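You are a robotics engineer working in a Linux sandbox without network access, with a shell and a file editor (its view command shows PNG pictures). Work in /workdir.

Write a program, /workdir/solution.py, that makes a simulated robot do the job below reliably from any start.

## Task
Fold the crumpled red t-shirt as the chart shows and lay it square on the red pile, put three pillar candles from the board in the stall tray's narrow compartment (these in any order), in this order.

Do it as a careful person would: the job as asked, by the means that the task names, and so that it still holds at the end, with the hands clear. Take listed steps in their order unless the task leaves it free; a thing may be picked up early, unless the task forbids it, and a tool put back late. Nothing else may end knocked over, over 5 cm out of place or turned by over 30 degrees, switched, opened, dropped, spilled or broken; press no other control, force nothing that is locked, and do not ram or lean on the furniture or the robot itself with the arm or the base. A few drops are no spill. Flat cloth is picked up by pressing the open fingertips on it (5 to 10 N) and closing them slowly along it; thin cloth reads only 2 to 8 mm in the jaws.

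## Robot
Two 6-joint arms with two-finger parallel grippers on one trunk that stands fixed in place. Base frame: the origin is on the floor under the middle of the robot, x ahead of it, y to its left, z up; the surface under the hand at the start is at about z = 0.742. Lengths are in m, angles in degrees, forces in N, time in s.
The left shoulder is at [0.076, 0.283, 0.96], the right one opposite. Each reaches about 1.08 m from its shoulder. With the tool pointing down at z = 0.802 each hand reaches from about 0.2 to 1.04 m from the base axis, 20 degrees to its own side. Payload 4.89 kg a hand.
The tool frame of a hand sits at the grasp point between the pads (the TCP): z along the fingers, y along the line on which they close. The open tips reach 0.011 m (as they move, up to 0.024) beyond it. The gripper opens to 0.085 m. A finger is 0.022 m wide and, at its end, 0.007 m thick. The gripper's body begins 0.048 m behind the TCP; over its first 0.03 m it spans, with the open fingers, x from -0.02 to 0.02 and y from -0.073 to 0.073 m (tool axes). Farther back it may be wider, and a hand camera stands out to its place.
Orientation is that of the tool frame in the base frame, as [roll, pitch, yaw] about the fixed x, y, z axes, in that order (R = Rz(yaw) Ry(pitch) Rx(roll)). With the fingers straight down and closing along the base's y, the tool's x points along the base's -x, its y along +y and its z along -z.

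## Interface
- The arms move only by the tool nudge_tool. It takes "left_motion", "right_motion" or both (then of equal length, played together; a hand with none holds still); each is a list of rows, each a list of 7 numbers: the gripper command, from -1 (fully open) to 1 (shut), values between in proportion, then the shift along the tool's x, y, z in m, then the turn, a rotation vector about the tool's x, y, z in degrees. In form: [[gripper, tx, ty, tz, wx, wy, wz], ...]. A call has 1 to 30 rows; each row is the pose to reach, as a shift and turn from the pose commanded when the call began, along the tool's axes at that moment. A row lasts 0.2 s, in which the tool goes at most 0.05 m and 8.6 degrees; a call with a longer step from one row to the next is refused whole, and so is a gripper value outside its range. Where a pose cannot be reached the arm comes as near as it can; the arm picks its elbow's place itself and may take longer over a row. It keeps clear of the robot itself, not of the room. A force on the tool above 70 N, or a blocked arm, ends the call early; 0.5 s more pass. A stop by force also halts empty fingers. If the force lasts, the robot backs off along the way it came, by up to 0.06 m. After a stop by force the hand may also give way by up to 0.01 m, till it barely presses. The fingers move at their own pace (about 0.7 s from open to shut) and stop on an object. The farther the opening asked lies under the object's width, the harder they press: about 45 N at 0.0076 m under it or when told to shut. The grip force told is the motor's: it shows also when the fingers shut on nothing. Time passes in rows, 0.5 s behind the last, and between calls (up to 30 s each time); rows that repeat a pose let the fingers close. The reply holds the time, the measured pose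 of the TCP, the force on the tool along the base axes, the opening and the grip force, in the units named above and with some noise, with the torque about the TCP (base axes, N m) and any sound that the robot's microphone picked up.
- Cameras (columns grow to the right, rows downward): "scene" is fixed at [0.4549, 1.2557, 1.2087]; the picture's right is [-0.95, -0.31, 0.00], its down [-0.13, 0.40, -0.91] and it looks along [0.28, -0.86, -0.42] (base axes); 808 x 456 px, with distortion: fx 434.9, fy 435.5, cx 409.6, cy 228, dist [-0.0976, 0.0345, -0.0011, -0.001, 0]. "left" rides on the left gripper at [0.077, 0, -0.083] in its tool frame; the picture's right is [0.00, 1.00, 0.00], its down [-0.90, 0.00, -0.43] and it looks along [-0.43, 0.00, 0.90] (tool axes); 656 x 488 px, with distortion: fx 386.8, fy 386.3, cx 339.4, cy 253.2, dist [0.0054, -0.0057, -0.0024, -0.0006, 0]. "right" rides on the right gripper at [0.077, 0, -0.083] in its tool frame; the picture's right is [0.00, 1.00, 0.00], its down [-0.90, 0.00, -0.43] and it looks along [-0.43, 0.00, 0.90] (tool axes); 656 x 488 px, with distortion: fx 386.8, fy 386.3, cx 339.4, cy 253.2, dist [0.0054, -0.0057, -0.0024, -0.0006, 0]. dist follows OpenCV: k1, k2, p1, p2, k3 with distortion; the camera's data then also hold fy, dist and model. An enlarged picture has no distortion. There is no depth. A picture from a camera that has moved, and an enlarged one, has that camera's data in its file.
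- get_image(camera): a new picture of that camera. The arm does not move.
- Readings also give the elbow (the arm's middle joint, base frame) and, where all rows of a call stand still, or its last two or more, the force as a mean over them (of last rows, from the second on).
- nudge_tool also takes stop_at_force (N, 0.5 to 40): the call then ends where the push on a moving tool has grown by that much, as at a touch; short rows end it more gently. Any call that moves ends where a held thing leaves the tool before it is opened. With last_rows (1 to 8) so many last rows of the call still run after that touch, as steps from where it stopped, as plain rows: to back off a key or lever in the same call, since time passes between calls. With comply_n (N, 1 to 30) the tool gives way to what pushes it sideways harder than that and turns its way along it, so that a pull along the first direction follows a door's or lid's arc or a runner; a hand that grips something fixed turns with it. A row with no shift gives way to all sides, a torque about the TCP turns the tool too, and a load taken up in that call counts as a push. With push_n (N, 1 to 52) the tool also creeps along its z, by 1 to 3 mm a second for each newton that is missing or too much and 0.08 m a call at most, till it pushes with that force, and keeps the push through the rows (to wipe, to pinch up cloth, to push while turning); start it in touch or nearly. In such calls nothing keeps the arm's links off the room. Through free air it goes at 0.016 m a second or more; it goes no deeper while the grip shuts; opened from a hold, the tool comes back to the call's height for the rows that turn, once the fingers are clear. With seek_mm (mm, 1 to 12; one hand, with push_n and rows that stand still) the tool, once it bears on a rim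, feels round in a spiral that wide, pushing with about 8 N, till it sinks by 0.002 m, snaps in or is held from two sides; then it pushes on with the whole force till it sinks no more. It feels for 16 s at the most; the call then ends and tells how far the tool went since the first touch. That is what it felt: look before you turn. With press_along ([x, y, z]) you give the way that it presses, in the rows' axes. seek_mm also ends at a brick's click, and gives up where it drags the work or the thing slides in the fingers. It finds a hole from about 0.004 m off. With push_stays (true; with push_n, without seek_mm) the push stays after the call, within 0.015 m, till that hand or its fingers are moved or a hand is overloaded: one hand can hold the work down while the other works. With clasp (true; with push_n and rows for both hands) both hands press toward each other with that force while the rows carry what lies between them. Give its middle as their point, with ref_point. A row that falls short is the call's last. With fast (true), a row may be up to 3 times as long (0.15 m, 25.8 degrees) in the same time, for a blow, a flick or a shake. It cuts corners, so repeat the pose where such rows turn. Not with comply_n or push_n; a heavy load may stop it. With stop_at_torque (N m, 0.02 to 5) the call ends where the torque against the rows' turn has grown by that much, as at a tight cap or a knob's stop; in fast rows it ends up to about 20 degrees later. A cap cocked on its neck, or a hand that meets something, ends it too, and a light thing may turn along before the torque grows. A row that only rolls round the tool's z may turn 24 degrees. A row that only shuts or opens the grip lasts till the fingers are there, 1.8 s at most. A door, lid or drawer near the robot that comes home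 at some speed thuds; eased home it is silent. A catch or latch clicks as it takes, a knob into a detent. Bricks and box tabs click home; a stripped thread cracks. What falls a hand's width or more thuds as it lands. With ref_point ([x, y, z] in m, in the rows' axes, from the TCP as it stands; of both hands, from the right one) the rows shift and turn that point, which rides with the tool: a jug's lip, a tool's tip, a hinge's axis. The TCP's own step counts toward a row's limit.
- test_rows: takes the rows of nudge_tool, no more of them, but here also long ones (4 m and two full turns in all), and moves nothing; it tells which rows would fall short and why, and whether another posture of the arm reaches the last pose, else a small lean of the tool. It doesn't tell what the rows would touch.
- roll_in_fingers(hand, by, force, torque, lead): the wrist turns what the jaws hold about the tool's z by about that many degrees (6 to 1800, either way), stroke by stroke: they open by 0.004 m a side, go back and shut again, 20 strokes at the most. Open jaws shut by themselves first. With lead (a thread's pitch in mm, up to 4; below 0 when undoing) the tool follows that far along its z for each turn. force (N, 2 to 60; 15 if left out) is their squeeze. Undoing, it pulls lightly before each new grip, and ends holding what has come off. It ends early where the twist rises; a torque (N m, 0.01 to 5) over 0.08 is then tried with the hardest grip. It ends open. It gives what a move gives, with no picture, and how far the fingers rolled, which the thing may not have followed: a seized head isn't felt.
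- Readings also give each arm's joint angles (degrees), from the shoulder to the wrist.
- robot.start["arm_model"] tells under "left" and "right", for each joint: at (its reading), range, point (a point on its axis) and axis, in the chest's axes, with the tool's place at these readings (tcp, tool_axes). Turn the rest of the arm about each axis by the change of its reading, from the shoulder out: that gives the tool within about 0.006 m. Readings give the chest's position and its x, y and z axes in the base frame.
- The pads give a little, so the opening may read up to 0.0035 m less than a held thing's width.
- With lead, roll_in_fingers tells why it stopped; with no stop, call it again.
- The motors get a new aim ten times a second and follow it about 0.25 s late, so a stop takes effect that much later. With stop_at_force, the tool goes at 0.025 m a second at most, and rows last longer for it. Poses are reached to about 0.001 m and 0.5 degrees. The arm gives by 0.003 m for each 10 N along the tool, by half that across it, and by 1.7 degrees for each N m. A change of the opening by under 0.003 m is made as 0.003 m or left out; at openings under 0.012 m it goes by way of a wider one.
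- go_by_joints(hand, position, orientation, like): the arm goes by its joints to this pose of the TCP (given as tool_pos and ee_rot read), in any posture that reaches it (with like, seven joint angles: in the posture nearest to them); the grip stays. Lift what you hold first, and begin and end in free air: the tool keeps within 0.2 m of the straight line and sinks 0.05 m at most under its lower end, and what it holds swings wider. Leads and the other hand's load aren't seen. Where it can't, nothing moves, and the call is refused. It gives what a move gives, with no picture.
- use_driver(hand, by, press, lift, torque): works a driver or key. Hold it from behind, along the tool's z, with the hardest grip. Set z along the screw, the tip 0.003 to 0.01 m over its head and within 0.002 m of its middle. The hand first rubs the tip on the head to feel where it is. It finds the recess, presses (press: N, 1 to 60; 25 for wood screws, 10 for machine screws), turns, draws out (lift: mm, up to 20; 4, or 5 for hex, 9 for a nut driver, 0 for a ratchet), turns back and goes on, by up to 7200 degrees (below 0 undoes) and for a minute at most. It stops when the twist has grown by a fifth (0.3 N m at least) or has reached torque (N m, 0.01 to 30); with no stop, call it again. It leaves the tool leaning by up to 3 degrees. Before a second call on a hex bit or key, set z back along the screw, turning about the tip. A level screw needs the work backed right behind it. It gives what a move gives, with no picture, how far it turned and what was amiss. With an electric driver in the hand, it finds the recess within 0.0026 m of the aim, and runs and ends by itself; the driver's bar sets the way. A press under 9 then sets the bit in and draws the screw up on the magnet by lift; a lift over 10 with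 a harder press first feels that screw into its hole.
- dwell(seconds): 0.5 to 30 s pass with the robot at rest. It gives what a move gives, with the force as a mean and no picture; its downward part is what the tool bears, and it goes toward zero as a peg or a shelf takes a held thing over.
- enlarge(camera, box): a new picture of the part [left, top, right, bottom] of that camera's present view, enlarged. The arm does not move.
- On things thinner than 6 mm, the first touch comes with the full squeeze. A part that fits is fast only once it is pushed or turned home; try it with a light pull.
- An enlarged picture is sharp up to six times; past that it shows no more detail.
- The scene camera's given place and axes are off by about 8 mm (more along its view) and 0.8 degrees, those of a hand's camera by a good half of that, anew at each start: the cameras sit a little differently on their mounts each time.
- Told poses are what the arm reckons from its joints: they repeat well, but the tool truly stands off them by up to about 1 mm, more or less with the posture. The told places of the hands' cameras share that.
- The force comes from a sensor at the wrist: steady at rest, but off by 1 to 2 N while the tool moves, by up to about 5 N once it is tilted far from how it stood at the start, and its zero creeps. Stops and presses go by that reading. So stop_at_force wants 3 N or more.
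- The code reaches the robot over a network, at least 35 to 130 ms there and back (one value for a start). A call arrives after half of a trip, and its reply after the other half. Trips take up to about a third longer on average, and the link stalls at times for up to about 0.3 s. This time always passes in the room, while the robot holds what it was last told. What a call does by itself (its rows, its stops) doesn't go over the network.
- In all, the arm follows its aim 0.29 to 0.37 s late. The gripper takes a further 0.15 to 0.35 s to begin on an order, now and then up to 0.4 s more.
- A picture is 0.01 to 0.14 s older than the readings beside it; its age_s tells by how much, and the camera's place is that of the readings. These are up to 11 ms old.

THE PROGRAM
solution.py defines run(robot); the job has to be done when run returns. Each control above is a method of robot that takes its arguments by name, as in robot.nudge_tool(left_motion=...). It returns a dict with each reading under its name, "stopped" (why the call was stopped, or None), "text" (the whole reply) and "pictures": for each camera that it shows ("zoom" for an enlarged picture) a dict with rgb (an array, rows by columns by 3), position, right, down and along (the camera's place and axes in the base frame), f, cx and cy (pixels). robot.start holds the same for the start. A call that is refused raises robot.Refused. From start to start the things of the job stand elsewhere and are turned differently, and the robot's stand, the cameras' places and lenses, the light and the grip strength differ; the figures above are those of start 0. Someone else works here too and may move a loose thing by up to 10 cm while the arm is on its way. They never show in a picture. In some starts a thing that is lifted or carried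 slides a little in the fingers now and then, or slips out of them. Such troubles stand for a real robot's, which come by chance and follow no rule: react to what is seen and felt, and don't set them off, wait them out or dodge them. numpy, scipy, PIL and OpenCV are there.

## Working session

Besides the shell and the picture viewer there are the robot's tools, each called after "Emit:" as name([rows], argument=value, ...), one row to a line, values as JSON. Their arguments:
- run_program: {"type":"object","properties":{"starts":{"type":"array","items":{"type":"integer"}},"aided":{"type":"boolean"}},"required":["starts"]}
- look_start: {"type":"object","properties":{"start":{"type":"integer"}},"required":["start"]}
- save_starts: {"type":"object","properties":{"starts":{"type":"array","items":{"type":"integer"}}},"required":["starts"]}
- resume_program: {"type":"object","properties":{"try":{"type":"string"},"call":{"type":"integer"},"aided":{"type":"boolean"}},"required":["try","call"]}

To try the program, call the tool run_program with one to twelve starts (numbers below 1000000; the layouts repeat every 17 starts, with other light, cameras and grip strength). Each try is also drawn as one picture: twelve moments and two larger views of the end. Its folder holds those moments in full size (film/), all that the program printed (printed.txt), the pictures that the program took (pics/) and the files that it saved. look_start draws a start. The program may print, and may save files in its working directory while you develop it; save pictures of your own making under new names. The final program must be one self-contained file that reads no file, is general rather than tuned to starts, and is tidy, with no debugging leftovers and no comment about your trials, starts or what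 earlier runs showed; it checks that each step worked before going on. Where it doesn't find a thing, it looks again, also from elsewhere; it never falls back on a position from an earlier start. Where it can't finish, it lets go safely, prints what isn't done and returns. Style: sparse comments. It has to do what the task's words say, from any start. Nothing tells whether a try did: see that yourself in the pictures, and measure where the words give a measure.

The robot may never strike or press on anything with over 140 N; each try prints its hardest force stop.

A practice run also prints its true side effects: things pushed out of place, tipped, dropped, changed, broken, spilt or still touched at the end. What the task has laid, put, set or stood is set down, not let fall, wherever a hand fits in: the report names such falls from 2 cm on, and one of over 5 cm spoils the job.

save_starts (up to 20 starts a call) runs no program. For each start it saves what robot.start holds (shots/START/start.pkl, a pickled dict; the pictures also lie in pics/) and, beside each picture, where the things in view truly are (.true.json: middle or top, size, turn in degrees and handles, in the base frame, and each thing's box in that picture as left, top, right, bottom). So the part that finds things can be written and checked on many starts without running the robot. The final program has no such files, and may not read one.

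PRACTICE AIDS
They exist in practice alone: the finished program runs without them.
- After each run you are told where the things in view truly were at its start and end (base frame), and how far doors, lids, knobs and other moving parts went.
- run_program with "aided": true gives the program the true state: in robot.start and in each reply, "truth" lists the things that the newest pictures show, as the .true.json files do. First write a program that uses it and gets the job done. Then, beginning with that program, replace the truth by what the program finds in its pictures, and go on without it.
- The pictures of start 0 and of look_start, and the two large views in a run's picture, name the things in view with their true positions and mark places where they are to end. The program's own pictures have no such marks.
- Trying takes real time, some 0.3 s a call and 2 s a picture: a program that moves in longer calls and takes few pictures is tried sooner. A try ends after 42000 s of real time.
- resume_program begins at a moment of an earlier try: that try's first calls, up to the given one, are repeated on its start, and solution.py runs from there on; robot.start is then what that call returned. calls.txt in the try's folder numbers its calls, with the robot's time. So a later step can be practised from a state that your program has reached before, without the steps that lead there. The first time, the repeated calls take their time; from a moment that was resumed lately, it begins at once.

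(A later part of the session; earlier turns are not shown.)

```bash
cd /workdir && wc -l src/*.py dev/*.py && cat src/00*.py src/10_geometry.py src/20_views.py src/30_arms.py
```

```text
   169 src/10_geometry.py
   119 src/20_views.py
    74 src/30_arms.py
   179 src/40_scene.py
   130 src/45_shirt.py
   213 src/50_layout.py
   113 src/60_routes.py
   121 src/70_worker.py
   216 src/80_folding.py
   147 src/85_stacking.py
    99 src/90_candles.py
   161 dev/base.py
     8 dev/benches.py
   102 dev/debug.py
     6 dev/ed.py
    34 dev/fake.py
    14 dev/fitarm.py
    37 dev/fitarm2.py
    28 dev/fitarm3.py
    32 dev/geo.py
    24 dev/layouts.py
    19 dev/load.py
    23 dev/plans.py
    26 dev/sheet.py
     9 dev/truth.py
  2103 total
"""Fold the red t-shirt, lay it on the pile, then stand three candles in the stall tray.

The chart's folds are made with the shirt face up: sides, sleeves and hem are tucked
under, so the packet has collar and print on top without being turned over.
"""
import contextlib
import itertools
from collections import namedtuple

import cv2
import numpy as np
from scipy import ndimage, optimize
from scipy.spatial.transform import Rotation

LEFT, RIGHT = HANDS = ('left', 'right')
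OTHER = {LEFT: RIGHT, RIGHT: LEFT}
SIDE = {LEFT: 1.0, RIGHT: -1.0}
ARM_BASE = {hand: np.array([0.06, 0.42 * SIDE[hand], 0.96]) for hand in HANDS}
UP = np.array([0.0, 0.0, 1.0])
TIP = 0.024  # shut fingertips beyond the TCP
FULL_OPEN = 0.085

Pose = namedtuple('Pose', 'tip R')


class Setback(Exception):
    """A step did not work."""


# ---------------------------------------------------------------- geometry

def length(v):
    return np.linalg.norm(v, axis=-1)


def unit(v):
    v = np.asarray(v, float)
    return v / (length(v)[..., None] + 1e-12)


def dot(a, b):
    return (a * b).sum(-1)


def nearest(xy, spots):
    return length(np.asarray(xy)[..., None, :2] - np.reshape(spots, (-1, 2))).min(-1, initial=9.0)


def toward(degrees):
    return np.stack([np.cos(np.radians(degrees)), np.sin(np.radians(degrees))], -1)


def bearing(v):
    return np.degrees(np.arctan2(v[..., 1], v[..., 0]))


def wrap(degrees, period=360):
    return (degrees + period / 2) % period - period / 2


def at_height(xy, z):
    xy = np.asarray(xy, float)[..., :2]
    return np.concatenate([xy, np.zeros_like(xy[..., :1]) + np.asarray(z)[..., None]], -1)


def turned(rotvec):
    rotvec = np.asarray(rotvec, float)
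    matrices = Rotation.from_rotvec(rotvec.reshape(-1, 3), degrees=True).as_matrix()
    return matrices.reshape(rotvec.shape + (3,))


def turn_between(R0, R1):
    return Rotation.from_matrix(R0.T @ R1).as_rotvec(degrees=True)


def tool(yaw, ahead=0.0, aside=0.0):
    """Fingers down, closing across `yaw`, their tips leaning ahead along it and to its left."""
    yaw, ahead, aside = np.broadcast_arrays(yaw, ahead, aside)
    lean = turned(np.stack([aside, -ahead, 0 * yaw], -1))
    return turned(yaw[..., None] * UP) @ lean @ np.diag([-1.0, 1.0, -1.0])


class Place(namedtuple('Place', 'xy heading')):
    """A frame on the table; its own coordinates are (ahead, left)."""

    def point(self, ahead, left=0.0):
        return (self.xy + np.asarray(ahead)[..., None] * toward(self.heading)
                + np.asarray(left)[..., None] * toward(self.heading + 90))

    def local(self, xy):
        offset = np.asarray(xy)[..., :2] - self.xy
        return dot(offset, toward(self.heading)), dot(offset, toward(self.heading + 90))

    def shifted(self, ahead, left=0.0, turn=0.0):
        return Place(self.point(ahead, left), self.heading + turn)


# ---------------------------------------------------------------- arm model

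BALL_RADII = np.array([0.02, 0.045, 0.025, 0.025, 0.028, 0.04, 0.042, 0.048,
                       0.045, 0.08, 0.066, 0.054, 0.054, 0.054, 0.054, 0.08])
PARK = {hand: Pose(np.array([0.37, 0.48 * SIDE[hand], 1.15]), tool(0)) for hand in HANDS}


def outward(hand, xy):
    return bearing(np.asarray(xy)[..., :2] - ARM_BASE[hand][:2])


def distance_from(hand, xy):
    return length(np.asarray(xy)[..., :2] - ARM_BASE[hand][:2])


def nearer_hand(xy):
    return min(HANDS, key=lambda hand: abs(distance_from(hand, xy) - 0.6))


def posture(hand, pose):
    """Azimuth, reach and height of the wrist, then its pitch, bend and roll."""
    x, y, z = np.moveaxis(pose.R, -1, 0)
    wrist = pose.tip - 0.266 * z - ARM_BASE[hand]
    offset = np.arcsin(0.134 / np.maximum(length(wrist[..., :2]), 0.134))
    azimuth = bearing(wrist) + SIDE[hand] * np.degrees(offset)
    out, across = at_height(toward(azimuth), 0), at_height(toward(azimuth + 90), 0)
    link = unit(np.cross(z, across))
    wrist = wrist - 0.1 * link
    angles = np.degrees([np.arctan2(link[..., 2], dot(link, out)),
                         np.arcsin(np.clip(dot(z, across), -1, 1)),
                         np.arctan2(dot(link, y), -dot(link, x))])
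    return np.stack([azimuth, dot(wrist, out), wrist[..., 2], *angles], -1)


def pose_of(hand, q):
    out, across = at_height(toward(q[0]), 0), at_height(toward(q[0] + 90), 0)
    (cp, sp), (cb, sb), (cr, sr) = toward(q[3:])
    link = cp * out + sp * UP
    z = cb * np.cross(across, link) + sb * across
    x = -cr * link - sr * np.cross(z, link)
    wrist = ARM_BASE[hand] + q[1] * out + q[2] * UP - 0.134 * SIDE[hand] * across
    return Pose(wrist + 0.1 * link + 0.266 * z, np.stack([x, np.cross(z, x), z], 1))


def arm_shape(hand, pose):
    """Balls that cover hand and forearm, and how far the arm is from its own limits."""
    azimuth, reach, height, pitch, bend, roll = np.moveaxis(posture(hand, pose), -1, 0)
    x, y, z = np.moveaxis(pose.R, -1, 0)
    base, tip = ARM_BASE[hand], pose.tip + 0 * z
    inward = at_height(toward(azimuth - 90 * SIDE[hand]), 0)
    span = np.hypot(reach, height)
    bent = np.clip(span, 0.05, 0.8169)
    rise = np.arctan2(height, reach) + np.arccos((0.027 + bent ** 2) / (0.85 * bent) - 1e-4)
    elbow = base + 0.425 * at_height(np.cos(rise)[..., None] * toward(azimuth), np.sin(rise))
    wrist = base + at_height(reach[..., None] * toward(azimuth), height)
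    body = tip - 0.079 * z
    balls = np.stack([tip - 0.022 * z, body, body + 0.04 * y, body - 0.04 * y,
                      tip - 0.114 * z + 0.082 * x, tip - 0.144 * z, tip - 0.204 * z, tip - 0.28 * z,
                      wrist + 0.134 * inward, wrist + 0.07 * inward, wrist - 0.02 * inward,
                      *[wrist + f * (elbow - wrist) for f in (0.2, 0.4, 0.6, 0.8)],
                      elbow + 0.12 * inward], -2)
    off_stand = length(np.maximum(balls[..., :11, ::2] - (0.2, 0.8), 0)).min(-1) - 0.06
    margin = np.minimum.reduce([0.809 - span, span - 0.21, reach - 0.08, off_stand,
                                length(tip - 0.266 * z - base) - 0.3,
                                (165 - abs(roll)) / 500, (65 - abs(bend)) / 500,
                                (85 - abs(pitch - 40)) / 500])
    return balls, margin


def arms_gap(balls, others):
    apart = length(balls[..., :, None, :] - others[..., None, :, :])
    return (apart - BALL_RADII[:, None] - BALL_RADII).min((-1, -2))


# ---------------------------------------------------------------- pictures

class Grid:
    """Square cells about a place; rows run ahead and columns to the left."""

    def __init__(self, place, ahead, left, cell):
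        self.place, self.cell = place.shifted(-ahead, -left), cell
        self.shape = round(2 * ahead / cell) + 1, round(2 * left / cell) + 1
        self.xy = self.place.point(*np.indices(self.shape) * cell)

    def index(self, xy):
        return np.stack(self.place.local(xy)) / self.cell

    def sample(self, image, xy):
        index = self.index(xy)
        values = ndimage.map_coordinates(image, index.reshape(2, -1), float, 1, 'nearest')
        return values.reshape(index.shape[1:])

    def depth(self, mask):
        """Distance to the mask's outline, positive inside."""
        inside, outside = (ndimage.distance_transform_edt(m) for m in (mask, ~mask))
        return self.cell * np.where(mask, inside - 0.5, 0.5 - outside)

    def outline(self, mask):
        """Anticlockwise, seen from above."""
        contours = cv2.findContours(mask.astype(np.uint8), cv2.RETR_EXTERNAL, cv2.CHAIN_APPROX_NONE)[0]
        columns, rows = max(contours, key=len)[:, 0].T
        return self.xy[rows, columns]


Colours = namedtuple('Colours', 'shown light warm table wood red')


class View:
    """A hand camera's picture; `mount` corrects its place and `tint` makes the table grey."""

    def __init__(self, picture, mount=np.zeros(6), tint=np.ones(3)):
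        self.rgb, self.tint = picture['rgb'], tint
        self.K = np.array([[picture['f'], 0, picture['cx']],
                           [0, picture.get('fy', picture['f']), picture['cy']], [0, 0, 1]])
        self.dist = np.array(picture.get('dist', np.zeros(5)), float)
        axes = np.stack([picture['right'], picture['down'], picture['along']], 1)
        self.eye = picture['position'] + axes @ mount[:3]
        self.axes = axes @ turned(mount[3:])

    def project(self, points):
        x, y, z = np.moveaxis((points - self.eye) @ self.axes, -1, 0)
        x, y = x / np.maximum(z, 1e-3), y / np.maximum(z, 1e-3)
        r2 = x * x + y * y
        k1, k2, p1, p2, k3 = self.dist
        gain = 1 + r2 * (k1 + r2 * (k2 + r2 * k3))
        bent = np.stack([x * gain + 2 * p1 * x * y + p2 * (r2 + 2 * x * x),
                         y * gain + 2 * p2 * x * y + p1 * (r2 + 2 * y * y)], -1)
        return np.where(r2[..., None] < 2, bent * self.K.diagonal()[:2] + self.K[:2, 2], -1e3)

    def bearings(self, pixels):
        flat = cv2.undistortPoints(np.array(pixels, float).reshape(-1, 1, 2), self.K, self.dist)
        return unit(at_height(flat[:, 0], 1))

    def shows(self, points):
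        """Inside the picture and clear of the open fingers."""
        u, v = np.moveaxis(self.project(points), -1, 0)
        rows, columns = self.rgb.shape[:2]
        fingers = (v > 0.61 * rows) & (abs(u - self.K[0, 2]) > 0.17 * columns)
        return (u > 1) & (u < columns - 2) & (v > 1) & (v < 0.9 * rows) & ~fingers

    def colours(self, points):
        pixels = self.project(points).astype(np.float32)
        smooth = cv2.GaussianBlur(self.rgb.astype(np.float32), (0, 0), 0.6)
        r, g, b = np.moveaxis((cv2.remap(smooth, pixels, None, cv2.INTER_LINEAR) + 4) / self.tint, -1, 0)
        warm, blue, shown = np.log(r / g), np.log(b / g), self.shows(points)
        return Colours(shown, g, warm,
                       shown & (abs(warm) < 0.035) & (abs(blue) < 0.04) & (g > 65) & (g < 240),
                       shown & (warm > 0.08) & (blue < -0.1) & (warm < -2.2 * blue) & (g > 30),
                       shown & (warm > 0.4) & (warm > -2.2 * blue) & (r > 30))


def table_tint(pictures):
    """The commonest tint among the bright pixels."""
    pixels = np.concatenate([cv2.blur(p['rgb'], (5, 5))[::4, ::4].reshape(-1, 3) for p in pictures]) + 4.0
    bright = pixels[pixels[:, 1] > max(125, np.median(pixels[:, 1]))]
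    tints = bright / bright[:, 1:2]
    tint = np.median(tints, 0)
    return np.median(tints[length(tints - tint) < 0.03], 0)


def fit_mounts(shots):
    """Correct both cameras' mounts so that rays to matched features meet."""
    sift, seen = cv2.SIFT_create(contrastThreshold=0.015), []
    for hand, picture in shots:
        view = View(picture)
        keys, codes = sift.detectAndCompute(cv2.cvtColor(view.rgb, cv2.COLOR_RGB2GRAY), None)
        if len(keys) > 20:
            rays = view.bearings(np.array([key.pt for key in keys]) - 0.25)
            keep = view.shows(view.eye + rays @ view.axes.T)
            seen.append((HANDS.index(hand), view, rays[keep], codes[keep]))
    pairs = []
    for a, b in itertools.combinations(seen, 2):
        matches = [(m[0].queryIdx, m[0].trainIdx) for m in cv2.BFMatcher().knnMatch(a[3], b[3], k=2)
                   if len(m) == 2 and m[0].distance < 0.75 * m[1].distance]
        if len(matches) >= 6:
            pairs.append([(s[0], s[1], s[2][list(picks)]) for s, picks in zip((a, b), zip(*matches))])
    spread = np.array([0.004] * 3 + [0.4] * 3)

    def misses(x, scale):
        mounts, errors = x.reshape(2, 6) * spread, [x]
        for pair in pairs:
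            a, b = (rays @ (view.axes @ turned(mounts[i, 3:])).T for i, view, rays in pair)
            base = unit(np.subtract(*(view.eye + view.axes @ mounts[i, :3] for i, view, _ in pair)))
            miss = np.cross(a, b) @ base / np.hypot(length(np.cross(a, base)), length(np.cross(b, base)))
            errors.append(np.tanh(miss / scale))
        return np.concatenate(errors)

    x = np.zeros(12)
    for scale in (0.015, 0.005, 0.0015):
        x = optimize.least_squares(misses, x, args=(scale,), max_nfev=20).x
    return dict(zip(HANDS, x.reshape(2, 6) * spread))


# ---------------------------------------------------------------- moving

Step = namedtuple('Step', 'path opening speed rows', defaults=((), None, 0.2, 1))


def blend(a, b, share):
    return Pose(a.tip + share * (b.tip - a.tip), a.R @ turned(share * turn_between(a.R, b.R)))


def moved(poses, shift):
    return {hand: Pose(pose.tip + shift, pose.R) for hand, pose in poses.items()}


class Arms:
    def __init__(self, robot):
        self.robot, self.reading = robot, robot.start
        self.opening = {hand: self.width(hand) for hand in HANDS}

    def pose(self, hand):
        R = Rotation.from_euler('xyz', self.reading[hand + '_ee_rot'], degrees=True).as_matrix()
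        return Pose(self.reading[hand + '_tool_pos'] + TIP * R[:, 2], R)

    def poses(self, hands=HANDS):
        return {hand: self.pose(hand) for hand in hands}

    def width(self, hand):
        return self.reading[hand + '_gripper_width']

    def grips(self, hand):
        return self.width(hand) > self.opening[hand] + (0.003 if self.opening[hand] else 0.0008)

    def motion(self, rows):
        motion = {}
        for hand, now in self.poses(rows[0][0]).items():
            motion[hand + '_motion'] = [
                [float(np.clip(1 - 2 * opening[hand] / FULL_OPEN, -1, 1))]
                + (now.R.T @ (poses[hand].tip - TIP * poses[hand].R[:, 2] - now.tip) + TIP * UP).tolist()
                + turn_between(now.R, poses[hand].R).tolist() for poses, opening in rows]
        return motion

    def move(self, hands, *steps, **options):
        """Play the steps; tell whether a touch that was asked for ended them."""
        rows, poses, opening = [], self.poses(hands), self.opening
        for step in steps:
            if step.opening is not None:
                opening = {**opening, **dict.fromkeys(hands, step.opening)}
            path = [poses] + [{**poses, **stop} for stop in step.path or [{}]]
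            times = np.cumsum([0] + [
                1e-6 + max(max(length(b[h].tip - a[h].tip) / step.speed,
                               length(turn_between(a[h].R, b[h].R)) / (190 * step.speed)) for h in hands)
                for a, b in zip(path, path[1:])])
            count = max(step.rows, int(np.ceil(times[-1] / 0.2)))
            for at in np.interp(np.linspace(0, times[-1], count + 1)[1:], times, range(len(path))):
                i = min(int(at), len(path) - 2)
                rows.append(({h: blend(path[i][h], path[i + 1][h], at - i) for h in hands}, opening))
            poses = path[-1]
        for i in range(0, len(rows), 30):
            self.reading = self.robot.nudge_tool(**self.motion(rows[i:i + 30]), **options)
            self.opening = rows[i:i + 30][-1][1]
            stopped = self.reading['stopped']
            if stopped and 'stop_at_force' in options:
                return True
            if stopped:
                raise Setback(stopped)
        if 'push_n' not in options and self.short_of(poses):
            self.reading = self.robot.dwell(seconds=0.6)
            if self.short_of(poses):
                raise Setback('a pose was not reached')
        return False

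    def short_of(self, poses):
        return any(length(self.pose(hand).tip - pose.tip) > 0.012 for hand, pose in poses.items())cat: 'src/00*.py': No such file or directory
```

```bash
cd /workdir && cat src/40_scene.py
```

```text
# ---------------------------------------------------------------- things on the table

TRAY_HALF = (0.182, 0.122)
TRAY_RIM = 0.022
RIM_WIDTH = 0.006
COMPARTMENT = -0.144  # ahead of the tray's middle
NEAR_RIM = -0.179
PILE_TOP = 0.047
CANDLE_RADIUS = 0.0235
CANDLE_HEIGHT = 0.075
BOARD_TOP = 0.006
SHELF_DEPTH = 0.32  # of the shelves on the wall behind the table
SHELF_HEIGHT = 0.69
ROOM = Grid(Place(np.array([0.85, 0.1]), 0), 0.75, 1.1, 0.005)

Box = namedtuple('Box', 'place ahead left')
Stall = namedtuple('Stall', 'tray pile')


def tidy(mask, cells=1):
    return ndimage.binary_opening(ndimage.binary_closing(mask, iterations=cells), iterations=cells)


def blob(mask, weight):
    """The connected part of the mask that holds the most weight."""
    labels, count = ndimage.label(mask)
    sums = ndimage.sum(weight, labels, np.arange(1, count + 1))
    return labels == 1 + np.argmax(sums) if count and max(sums) > 0 else np.zeros_like(mask)


def hull(mask):
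    corners = cv2.convexHull(np.int32(np.argwhere(mask)[:, ::-1]))
    return cv2.fillConvexPoly(np.zeros(mask.shape, np.uint8), corners, 1) > 0


def outside(box, xy):
    ahead, left = box.place.local(xy)
    return np.maximum(abs(ahead) - box.ahead, abs(left) - box.left)


def fit_box(outline, heading=None):
    """The box along most of an outline; it heads along its longer side unless told."""
    middle, size, angle = cv2.minAreaRect(np.float32(outline))
    if heading is None:
        heading = angle + 90 * (size[1] > size[0])
    quarters = round((heading - angle) / 90)
    start = [*middle, angle + 90 * quarters, *np.roll(size, quarters) / 2]
    x = optimize.least_squares(lambda x: outside(Box(Place(x[:2], x[2]), *x[3:]), outline), start,
                               loss='soft_l1', f_scale=0.001, x_scale=[1, 1, 400, 1, 1]).x
    return Box(Place(x[:2], x[2]), *x[3:])


def agreed(views, grid, z, test, share=0.49):
    """The cells that pass the test in more than this share of the views that show them."""
    colours = [view.colours(at_height(grid.xy, z)) for view in views]
    return sum(test(c).astype(int) for c in colours) > share * sum(c.shown.astype(int) for c in colours)


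def find_stall(views, grid, table_z, allowed):
    def filled(z, test):
        return ndimage.binary_fill_holes(tidy(agreed(views, grid, table_z + z, test), 2))

    wood = agreed(views, grid, table_z + TRAY_RIM, lambda c: c.wood)
    solid = filled(0.002, lambda c: c.wood | c.red) & filled(TRAY_RIM, lambda c: c.wood | c.red)
    tray = blob(tidy(solid & allowed, 3), wood)
    red = tray & filled(0.03, lambda c: c.red) & filled(0.04, lambda c: c.red)
    pile = blob(red, red)
    if pile.sum() * grid.cell ** 2 < 0.03 or (tray & ~pile).sum() * grid.cell ** 2 < 0.005:
        return None
    place = fit_box(grid.outline(hull(tray))).place
    heading = wrap(place.heading + 180 * (place.local(grid.xy[pile].mean(0))[0] < 0))
    rim = grid.outline(hull(tray & ~pile))
    box = fit_box(rim[grid.sample(grid.depth(pile), rim) < -0.004], heading)
    if abs(box.left - TRAY_HALF[1]) > 0.012 or box.ahead > TRAY_HALF[0] + 0.012:
        return None
    # The pile may hide the far rim.
    place = box.place.shifted(np.subtract(*TRAY_HALF) + box.left - box.ahead)
    return Stall(place, fit_box(grid.outline(pile), place.heading))


def find_candles(view, grid, top_z):
    """Middles of the bright discs of a candle's width at this height."""
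    colours = view.colours(at_height(grid.xy, top_z))
    white = np.float32(np.log(colours.light) - abs(colours.warm - 0.06))
    middle, contrasts = ndimage.median_filter(white, 7), []
    for spoke in toward(np.arange(0, 360, 15)) / grid.cell:
        inner, outer = (ndimage.shift(white, -spoke * radius, order=1, mode='nearest')
                        for radius in (CANDLE_RADIUS - 0.0055, CANDLE_RADIUS + 0.003))
        contrasts.append(np.clip(inner - outer, -0.12, 0.12 * (inner > middle - 0.2)) / 0.12)
    table = np.median(colours.light[colours.table]) if colours.table.any() else 150
    score = np.mean(contrasts, 0) * (middle > np.log(0.88 * table))
    score[(grid.depth(colours.shown) < CANDLE_RADIUS) | ndimage.median_filter(colours.wood, 9)] = 0
    labels, count = ndimage.label(score > 0.7)
    return [np.average(grid.xy[labels == i], 0, score[labels == i] - 0.7)
            for i in range(1, count + 1) if score[labels == i].max() > 0.82]


def distinct(spots):
    return [xy for i, xy in enumerate(spots) if nearest(xy, spots[:i]) > 1.5 * CANDLE_RADIUS]


def bare_table(views, z):
    bare = np.any([tidy(view.colours(at_height(ROOM.xy, z)).table, 2) for view in views], 0)
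    if not bare.any():
        raise Setback('the table was not found')
    return blob(bare, bare)


class Bench:
    """What is known of the table: its top, what stands on it and how high."""

    def __init__(self, views, z):
        self.z = z
        bare = bare_table(views, z)
        self.top = top = fit_box(ROOM.outline(hull(bare)))
        back = -np.sign(top.place.local(np.zeros(2))[1]) * top.left
        self.shelves = Box(top.place.shifted(0, back), top.ahead, SHELF_DEPTH)
        self.stall = find_stall(views, ROOM, z, self.inside(ROOM.xy) > 0.005)
        if self.stall is None:
            raise Setback('the stall tray was not found')
        things = (agreed(views, ROOM, z, lambda c: c.shown) & hull(bare) & ~bare
                  & (outside(Box(self.stall.tray, *TRAY_HALF), ROOM.xy) > 0.015))
        things = tidy(ndimage.binary_fill_holes(tidy(things, 2)), 4)
        red = tidy(agreed(views, ROOM, z + 0.02, lambda c: c.red), 2)
        shirt = blob(red & things, red)
        if not shirt.any():
            raise Setback('the shirt was not found')
        self.shirt = self.heap = ROOM.xy[shirt].mean(0)
        fine, off_red = Grid(Place(np.array([0.65, 0.0]), 0), 0.5, 0.8, 0.0025), -ROOM.depth(red)
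        tops = [xy for view in views for xy in find_candles(view, fine, z + BOARD_TOP + CANDLE_HEIGHT)]
        tops = [xy for xy in tops if self.inside(xy) > -0.04 and ROOM.sample(off_red, xy) > 0.04]
        if not tops:
            raise Setback('the candles were not found')
        self.candles = distinct(max(([xy for xy in tops if length(xy - one) < 0.2] for one in tops), key=len))
        self.board = np.mean(self.candles, 0)
        # Unknown things are taken to be about as tall as they are wide.
        unknown = np.clip(2.5 * ROOM.depth(things), 0, 0.3) * (length(ROOM.xy - self.shirt) > 0.21)
        self.relief = things * np.where(nearest(ROOM.xy, self.candles) < 0.06, BOARD_TOP, np.maximum(unknown, 0.038))
        self.update()

    def update(self, **changes):
        vars(self).update(changes)
        relief = np.where(nearest(ROOM.xy, self.candles) < CANDLE_RADIUS, BOARD_TOP + CANDLE_HEIGHT, self.relief)
        self.room, self.tall_room = -ROOM.depth(relief > 0), -ROOM.depth(relief > 0.04)
        heights = np.maximum.reduce([relief, TRAY_RIM * (self.off_tray(ROOM.xy) < 0),
                                     (PILE_TOP + 0.02) * (outside(self.stall.pile, ROOM.xy) < 0)])
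        self.heights = self.z + ndimage.maximum_filter(heights, 5)

    def inside(self, xy):
        return -outside(self.top, xy)

    def off_tray(self, xy):
        return outside(Box(self.stall.tray, *TRAY_HALF), xy)

    def off_things(self, xy):
        return ROOM.sample(self.room, xy)

    def off_tall(self, xy):
        return ROOM.sample(self.tall_room, xy)

    def clear(self, xy):
        return np.minimum(self.off_things(xy), self.off_tray(xy))

    def highest(self, xy):
        return ROOM.sample(self.heights, xy).max() - self.z

    def off_shelves(self, xy):
        return abs(self.shelves.place.local(xy)[1]) - self.shelves.left

    def headroom(self, balls):
        """Each ball's distance from what is under it, and from the shelves, which hang lower beside the table."""
        underside = np.vstack([-UP, at_height(0.75 * toward(np.arange(0, 360, 72)), -0.66)])
        points = balls[..., None, :] + BALL_RADII[:, None, None] * underside
        below = np.minimum(self.z + SHELF_HEIGHT - balls[..., 2],
                           self.shelves.ahead - abs(self.shelves.place.local(balls)[0]))
        return np.minimum((points[..., 2] - ROOM.sample(self.heights, points)).min(-1),
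                          np.maximum(self.off_shelves(balls), below) - BALL_RADII)
```

```bash
cd /workdir && cat src/45_shirt.py src/50_layout.py
```

```text
# ---------------------------------------------------------------- the shirt's shape
# Its frame lies between the collar's two corners and heads from hem to collar.

HEM = -0.472
PRINT = -0.15
DIAGONAL = 0.566  # from a hem corner to the other side's sleeve tip
SLEEVE_TIP = (-0.11, 0.255)
BODY = 0.18  # half widths
FOLDED = 0.101
FOLD_LINE = 0.096
TAPER = np.array([0, 0.005])  # keeps the hem hidden under the shoulders
SHOULDER = (-0.062, 0.14)
TUCK_GRIPS = (-0.06, -0.44)
TUCK_DRAG = 0.03
WAIST = -0.228
WAIST_GRIP = 0.076
PACKET = 0.12  # half length


def polyline(*corners, step=0.03):
    return np.concatenate([np.linspace(a, b, int(length(np.subtract(b, a)) / step) + 2)
                           for a, b in zip(corners, corners[1:])])


def mirrored(points):
    return np.concatenate([points, points * (1, -1)])


def patch(back, front, half_width, step=0.065):
    """Points all over a rectangle, as (ahead, left)."""
    axes = [np.linspace(a, b, int((b - a) / step) + 2) for a, b in ((back, front), (-half_width, half_width))]
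    return np.reshape(np.meshgrid(*axes), (2, -1))


SLEEVE = polyline((-0.042, 0.157), SLEEVE_TIP, (-0.2, 0.195))
COLLAR = mirrored(polyline((-0.026, 0), (-0.022, 0.028), (-0.002, 0.054), (-0.042, 0.15), step=0.012))
TRUNK = mirrored(polyline((-0.24, BODY), (HEM, BODY), (HEM, 0)))

Collar = namedtuple('Collar', 'place grips')


def silhouette(tucked):
    points = np.concatenate([COLLAR, TRUNK, *(SLEEVE * (1, side) for side in tucked)])
    for side in tucked:
        points[side * points[:, 1] > FOLDED, 1] = side * FOLDED
    return points


class Cloth:
    """The shirt as seen from above."""

    def __init__(self, views, bench, on_pile=False):
        self.bench = bench
        self.grid = grid = Grid(Place(bench.shirt, 0), 0.5, 0.5, 0.002)
        red = agreed(views, grid, bench.z + 0.005 + PILE_TOP * on_pile, lambda c: c.red, 0.9)
        red &= (on_pile | (bench.off_tray(grid.xy) > -0.005)) & (bench.off_tall(grid.xy) > -0.03)
        self.mask = ndimage.binary_fill_holes(blob(tidy(red), red))
        if self.mask.sum() * grid.cell ** 2 < 0.012:
            raise Setback('the shirt was not found')
        self.middle = grid.xy[self.mask].mean(0)
        self.depths = grid.depth(self.mask)
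        self.outline = grid.outline(self.mask)
        self.printed = grid.xy[~red & (self.depths > 0.015)]

    def depth(self, xy):
        return self.grid.sample(self.depths, xy)

    def misses(self, place, shape):
        points = place.point(*shape.T)
        return self.depth(points) * (self.bench.off_tray(points) > 0) * (self.bench.inside(points) > 0)

    def flat(self, near, tucked=()):
        """The shirt's place, if its outline is that of a flat one with these sides tucked."""
        shape = silhouette(tucked)
        place = near.shifted(*optimize.least_squares(lambda x: self.misses(near.shifted(*x), shape), np.zeros(3),
                                                     loss='soft_l1', f_scale=0.002, x_scale=[0.01, 0.01, 3]).x)
        misses = abs(self.misses(place, shape))
        return place if np.quantile(misses, 0.8) < 0.02 and misses.max() < 0.05 else None

    def sleeves_out(self, shirt):
        return self.depth(shirt.point(-0.12, [-0.175, 0.175])).min() > 0

    def sticking_out(self, shirt, tucked):
        ahead, left = shirt.local(self.outline)
        return max(ahead.max(), HEM - 0.015 - ahead.min(), *((side * left).max() - FOLDED for side in tucked))

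    def print_place(self, shirt):
        ahead, left = shirt.local(self.printed)
        points = self.printed[(abs(ahead - PRINT) < 0.1) & (abs(left) < 0.08)]
        if len(points) * self.grid.cell ** 2 < 0.001:
            return None
        middle = Place(points.mean(0), shirt.heading)
        ahead, left = middle.local(points)
        flame, text = ahead > ahead.max() - 0.035, ahead < ahead.min() + 0.022
        aside = left[flame].mean() - np.quantile(left[text], [0.02, 0.98]).mean()
        return middle.shifted(0, 0, np.degrees(np.arctan2(aside, ahead[flame].mean() - ahead[text].mean())))

    def collar(self):
        """Two corners of the outline with a hollow between them and a shoulder to either side."""
        line = ndimage.gaussian_filter1d(self.outline, 1.0, 0, mode='wrap')
        arc = np.cumsum(length(line - np.roll(line, 1, 0)))

        def at(s):
            return np.stack([np.interp(s, arc, part, period=arc[-1]) for part in line.T], -1)

        middle, half = (part.reshape(-1, 1) for part in np.meshgrid(arc, np.arange(0.05, 0.072, 0.002)))
        sides = np.array([SIDE[hand] for hand in HANDS])
        ends = middle + half * sides
        tips, shoulders = at(ends), at(ends + 0.095 * sides)
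        across = tips[:, :1] - tips[:, 1:]
        place = Place(tips.mean(1, keepdims=True), bearing(across) - 90)
        turns = wrap(bearing(at(ends + 0.015) - tips) - bearing(tips - at(ends - 0.015)))
        drop, width = place.local(shoulders)
        misfit = (np.hstack([(length(across) - 0.112) / 0.01, (place.local(at(middle))[0] + 0.02) / 0.009,
                             np.minimum(turns - 70, 0) / 14, (drop + 0.04) / 0.025,
                             (width * sides - 0.14) / 0.012]) ** 2).sum(1)
        best = misfit.argmin()
        self.misfit = misfit[best]
        if misfit[best] > 9:
            return None
        place = Place(place.xy[best, 0], wrap(place.heading[best, 0]))
        return Collar(place, dict(zip(HANDS, shoulders[best] - 0.024 * toward(place.heading + 10 * sides))))

    def corners(self):
        """For each point of the outline, the way into the cloth and how blunt it is there."""
        cells = self.grid.xy[::2, ::2][self.mask[::2, ::2]]
        near = length(self.outline[:, None] - cells) < 0.045
        return unit(near @ cells / near.sum(1)[:, None] - self.outline), near.sum(1) / 400


# ---------------------------------------------------------------- where to work

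Layout = namedtuple('Layout', 'cost flat side drags')
Handover = namedtuple('Handover', 'cost tray rest')
TABLE_BOUNDS = [(0.3, 1.1), (-0.7, 0.7), (-60, 60)]
SLIDE_BOUNDS = [(-0.4, 0.4), (-0.5, 0.5), (-50, 50)]
DRAG_BOUNDS = [(0, 0.16), (0, 0.16)]
# The pile stays, is slid nearer, or is slid nearer once the packet has been made aside.
HANDOVERS = [(0, []), (3, SLIDE_BOUNDS), (14, SLIDE_BOUNDS + TABLE_BOUNDS)]


def cheapest(cost, bounds, count=200):
    """Differential evolution; the cost function rates a whole population at once."""
    rng = np.random.default_rng(0)
    low, high = np.reshape(bounds, (-1, 2)).T
    x = rng.uniform(low, high, (count, len(low)))
    costs = cost(x.T[..., None]) + np.zeros(count)
    for _ in range(20 * len(low)):
        leaders = x[rng.choice(np.argsort(costs)[:count // 4], count)]
        step = leaders - x + rng.permutation(x) - rng.permutation(x)
        trial = np.clip(x + rng.uniform(0.4, 0.9, (count, 1)) * step, (x + low) / 2, (x + high) / 2)
        trial_costs = cost(trial.T[..., None])
        better = trial_costs < costs
        x[better], costs[better] = trial[better], trial_costs[better]
    return costs.min(), x[costs.argmin()]


def place_from(x):
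    return Place(np.stack(x[:2], -1), x[2])


def excess(amount, scale):
    return (np.maximum(amount, 0).max(-1) / scale) ** 2


def reach_cost(hand, xy, lean_line=None):
    """Leaning adds reach; a pinching hand can lean along one line only."""
    offset = xy - ARM_BASE[hand][:2]
    gain = 1.25 if lean_line is None else abs(dot(unit(offset), toward(lean_line)))
    distance = length(offset)
    return (excess(distance - 0.915 - 0.095 * gain, 0.007) + excess(distance - 0.88, 0.13)
            + excess(0.39 - distance, 0.01) + excess(0.29 - xy[..., 0], 0.01))


def pair_cost(place, ahead, half_span, lean_line=None):
    return sum(reach_cost(h, place.point(ahead, SIDE[h] * half_span), lean_line) for h in HANDS)


def crowding(gaps, least=0.008):
    return excess(least - gaps, 0.007) + excess(least + 0.03 - gaps, 0.05)


def knocking(bench, xy, least=0.02):
    gaps = bench.off_tall(xy)
    return crowding(gaps, least) + excess(least - 0.012 - gaps, 0.001)


def after_tuck(shirt, side, drags):
    """Where the shirt lies once its two grips have been drawn outward by so much more."""
    turn = side * (drags[0] - drags[1]) / np.subtract(*TUCK_GRIPS)
    middle = np.mean(TUCK_GRIPS)
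    return shirt.shifted(middle, side * (TUCK_DRAG + sum(drags) / 2), np.degrees(turn)).shifted(-middle)


def strip_box(shirt):
    return Box(shirt.shifted(HEM / 2), -HEM / 2, FOLDED)


def flat_cost(bench, shirt):
    body, sleeves = shirt.point(*patch(HEM, -0.02, BODY)), shirt.point(*mirrored(SLEEVE).T)
    return (crowding(bench.clear(body), 0.0) + knocking(bench, body)
            + crowding(bench.off_tall(sleeves)) + excess(-bench.clear(sleeves), 0.05)
            + excess(-bench.inside(body), 0.07) + pair_cost(shirt, [-0.5, SHOULDER[0]], SHOULDER[1]))


def tuck_cost(bench, shirt, side, drags):
    after = after_tuck(shirt, side, drags)
    line = side * FOLD_LINE
    reach = [sum(reach_cost(hand, shirt.point([ahead], line), shirt.heading)
                 + 0.5 * reach_cost(hand, shirt.point([ahead], line - 0.17 * side))
                 + 0.5 * reach_cost(hand, after.point([ahead], line))
                 for hand, ahead in zip(hands, TUCK_GRIPS)) for hands in (HANDS, HANDS[::-1])]
    return (np.minimum(*reach) + crowding(bench.clear(after.point(*patch(HEM, 0, FOLDED + 0.02))))
            + excess(0.02 - bench.inside(shirt.point(TUCK_GRIPS, line)), 0.018)
            + excess(-bench.inside(after.point([HEM], line)), 0.05)
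            + excess(sum(drags), 0.2) + excess(abs(drags[0] - drags[1]), 0.07))


def handover_places(bench, x):
    return (bench.stall.tray.shifted(*x[:3]) if len(x) else None), (place_from(x[3:]) if len(x) > 3 else None)


def carried_along(place, before, after):
    return after.shifted(*before.local(place.xy), place.heading - before.heading)


def handover_cost(bench, cloth, grip, x):
    """Of taking the cloth in this box, so far ahead of its middle, to the pile."""
    def carry(box, ahead, goal):
        return (pair_cost(box.place, [ahead], WAIST_GRIP, box.place.heading + 90)
                + pair_cost(goal, [-PACKET, PACKET], WAIST_GRIP))

    tray, rest = handover_places(bench, x)
    home, pile = bench.stall.tray, bench.stall.pile.place
    if tray is None:
        return carry(cloth, grip, pile)
    cost = excess(np.hypot(*x[:2]), 0.3) + excess(abs(x[2]), 30)
    if rest is not None:
        packet = rest.point(*patch(-PACKET - 0.02, PACKET + 0.01, FOLDED + 0.005))
        cost = cost + carry(cloth, grip, rest) + crowding(np.minimum(bench.clear(packet), bench.inside(packet)))
        cloth, grip = Box(rest, PACKET + 0.005, FOLDED + 0.005), 0.02 - PACKET
    for share in (0.6, 1):
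        place = home.shifted(*share * x[:3])
        border = place.point(*patch(-TRAY_HALF[0], *TRAY_HALF))
        cost = (cost + crowding(np.minimum(bench.off_things(border), outside(cloth, border)), 0.015)
                + excess(0.11 - bench.inside(place.point([0])), 0.01) + excess(-bench.inside(border), 0.07))
    return cost + carry(cloth, grip, carried_along(pile, home, tray))


def plan_handover(bench, cloth, grip, ways=HANDOVERS):
    plans = []
    for bother, bounds in ways:
        if all(plan.cost > bother for plan in plans):
            cost, x = cheapest(lambda x: handover_cost(bench, cloth, grip, x), bounds)
            plans.append(Handover(cost + bother, *handover_places(bench, x)))
    return min(plans, key=lambda plan: plan.cost)


def plan_layout(bench, shirt=None, sides=(1, -1)):
    """Where to spread the shirt, unless it lies already, and how to tuck it so that all grips are in reach."""
    def cost(x, order):
        place = place_from(x)
        total = 0 if shirt else flat_cost(bench, place)
        for side, drags in zip(order, (x[3:5], x[5:7])):
            total = total + tuck_cost(bench, place, side, drags)
            place = after_tuck(place, side, drags)
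        return total + handover_cost(bench, strip_box(place), 0, x[7:])

    plans = []
    spots = [(value, value) for value in (*shirt.xy, shirt.heading)] if shirt else TABLE_BOUNDS
    for (bother, bounds), order in itertools.product(HANDOVERS, itertools.permutations(sides)):
        if all(plan.cost > bother for plan in plans):
            total, x = cheapest(lambda x: cost(x, order), spots + 2 * DRAG_BOUNDS + bounds)
            plans.append(Layout(total + bother, place_from(x), order[0], x[3:5]))
    return min(plans, key=lambda plan: plan.cost)


# The way of the hand that trails the shirt: ahead of where its far end comes to lie, and height.
TRAIL = [(-0.18, 0.68), (-0.18, 0.59), (0.28, 0.35)]
# To draw the hanging shirt onto the table, collar first: ahead and height of the hand at the sleeve tip,
# and of the hand at the hem from there.
DRAW = [(0.06, 0.24, 0, 0.36), (0.05, 0.14, 0, 0.36), (-0.11, 0.025, 0, 0.36), (-0.11, 0.025, -0.33, 0.015),
        (-0.11, 0.16, -0.33, 0.015)]
DRAWN = np.concatenate([polyline((0.04, left), (-0.29 + 0.83 * left, left)) for left in np.linspace(-0.15, 0.15, 7)]
                       + [polyline((-0.04, 0.16), (-0.08, 0.26)), polyline((-0.02, -0.2), (-0.45, -0.2)),
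                          polyline((-0.08, -0.25), (-0.36, -0.25))])
HIGH_REACH = 0.92


def height_cost(bench, hand, xy):
    return excess(distance_from(hand, xy) - HIGH_REACH, 0.01) + excess(0.05 - bench.off_shelves(xy), 0.01)


def plan_lift(bench, hand, start):
    def cost(x):
        xy = np.stack(x, -1)
        return height_cost(bench, hand, xy) + excess(length(xy - start), 0.05)

    return cheapest(cost, TABLE_BOUNDS[:2])[1]


def plan_trail(bench, holder):
    def cost(x):
        place = place_from(x)
        end, lane = place.point(*patch(-0.07, 0.1, 0.08)), place.point(*patch(-0.19, 0.2, 0.06))
        first, last = place.point([TRAIL[0][0]]), place.point([TRAIL[-1][0]])
        return (0.3 * crowding(np.minimum(bench.clear(end), bench.inside(end) - 0.04))
                + knocking(bench, lane, 0.05) + excess(0.03 - bench.clear(lane), 0.06)
                + excess(0.05 - bench.inside(lane), 0.1) + excess(abs(place.heading - sideways), 50)
                + reach_cost(OTHER[holder], place.point([-0.05, 0.05])) + reach_cost(holder, last)
                + height_cost(bench, holder, first)
                + excess(0.3 - length(first - PARK[OTHER[holder]].tip[:2]), 0.02))

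    sideways = 90 * SIDE[holder]
    total, x = cheapest(cost, TABLE_BOUNDS[:2] + [(sideways - 80, sideways + 80)])
    return total, place_from(x)


def plan_draw(bench, holder):
    def cost(x):
        place = place_from(x)
        area, collar = place.point(*(DRAWN * (1, -side)).T), place.point(*patch(-0.12, 0.03, 0.17))
        return (pair_cost(place, [SHOULDER[0] + 0.03], SHOULDER[1]) + excess(abs(place.heading), 40)
                + reach_cost(OTHER[holder], place.point([DRAW[0][0]], -side * SLEEVE_TIP[1]))
                + reach_cost(holder, place.point([HEM + 0.02], side * BODY))
                + height_cost(bench, holder, place.point([DRAW[0][0]], side * BODY))
                + knocking(bench, area) + excess(-bench.clear(area), 0.04) + excess(0.01 - bench.clear(collar), 0.015)
                + excess(0.03 - bench.clear(place.point([SLEEVE_TIP[0]], -side * SLEEVE_TIP[1])), 0.04)
                + excess(0.04 - bench.inside(place.point(-0.25, [-0.2, 0.2])), 0.02))

    side = SIDE[holder]
    return place_from(cheapest(cost, TABLE_BOUNDS)[1])


def plan_relay(bench):
    """A free spot that both hands reach."""
    def cost(x):
        xy = np.stack(x, -1)
        return sum(reach_cost(h, xy) for h in HANDS) + crowding(np.minimum(bench.clear(xy), bench.inside(xy)), 0.06)

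    return cheapest(cost, TABLE_BOUNDS[:2])[1]
```

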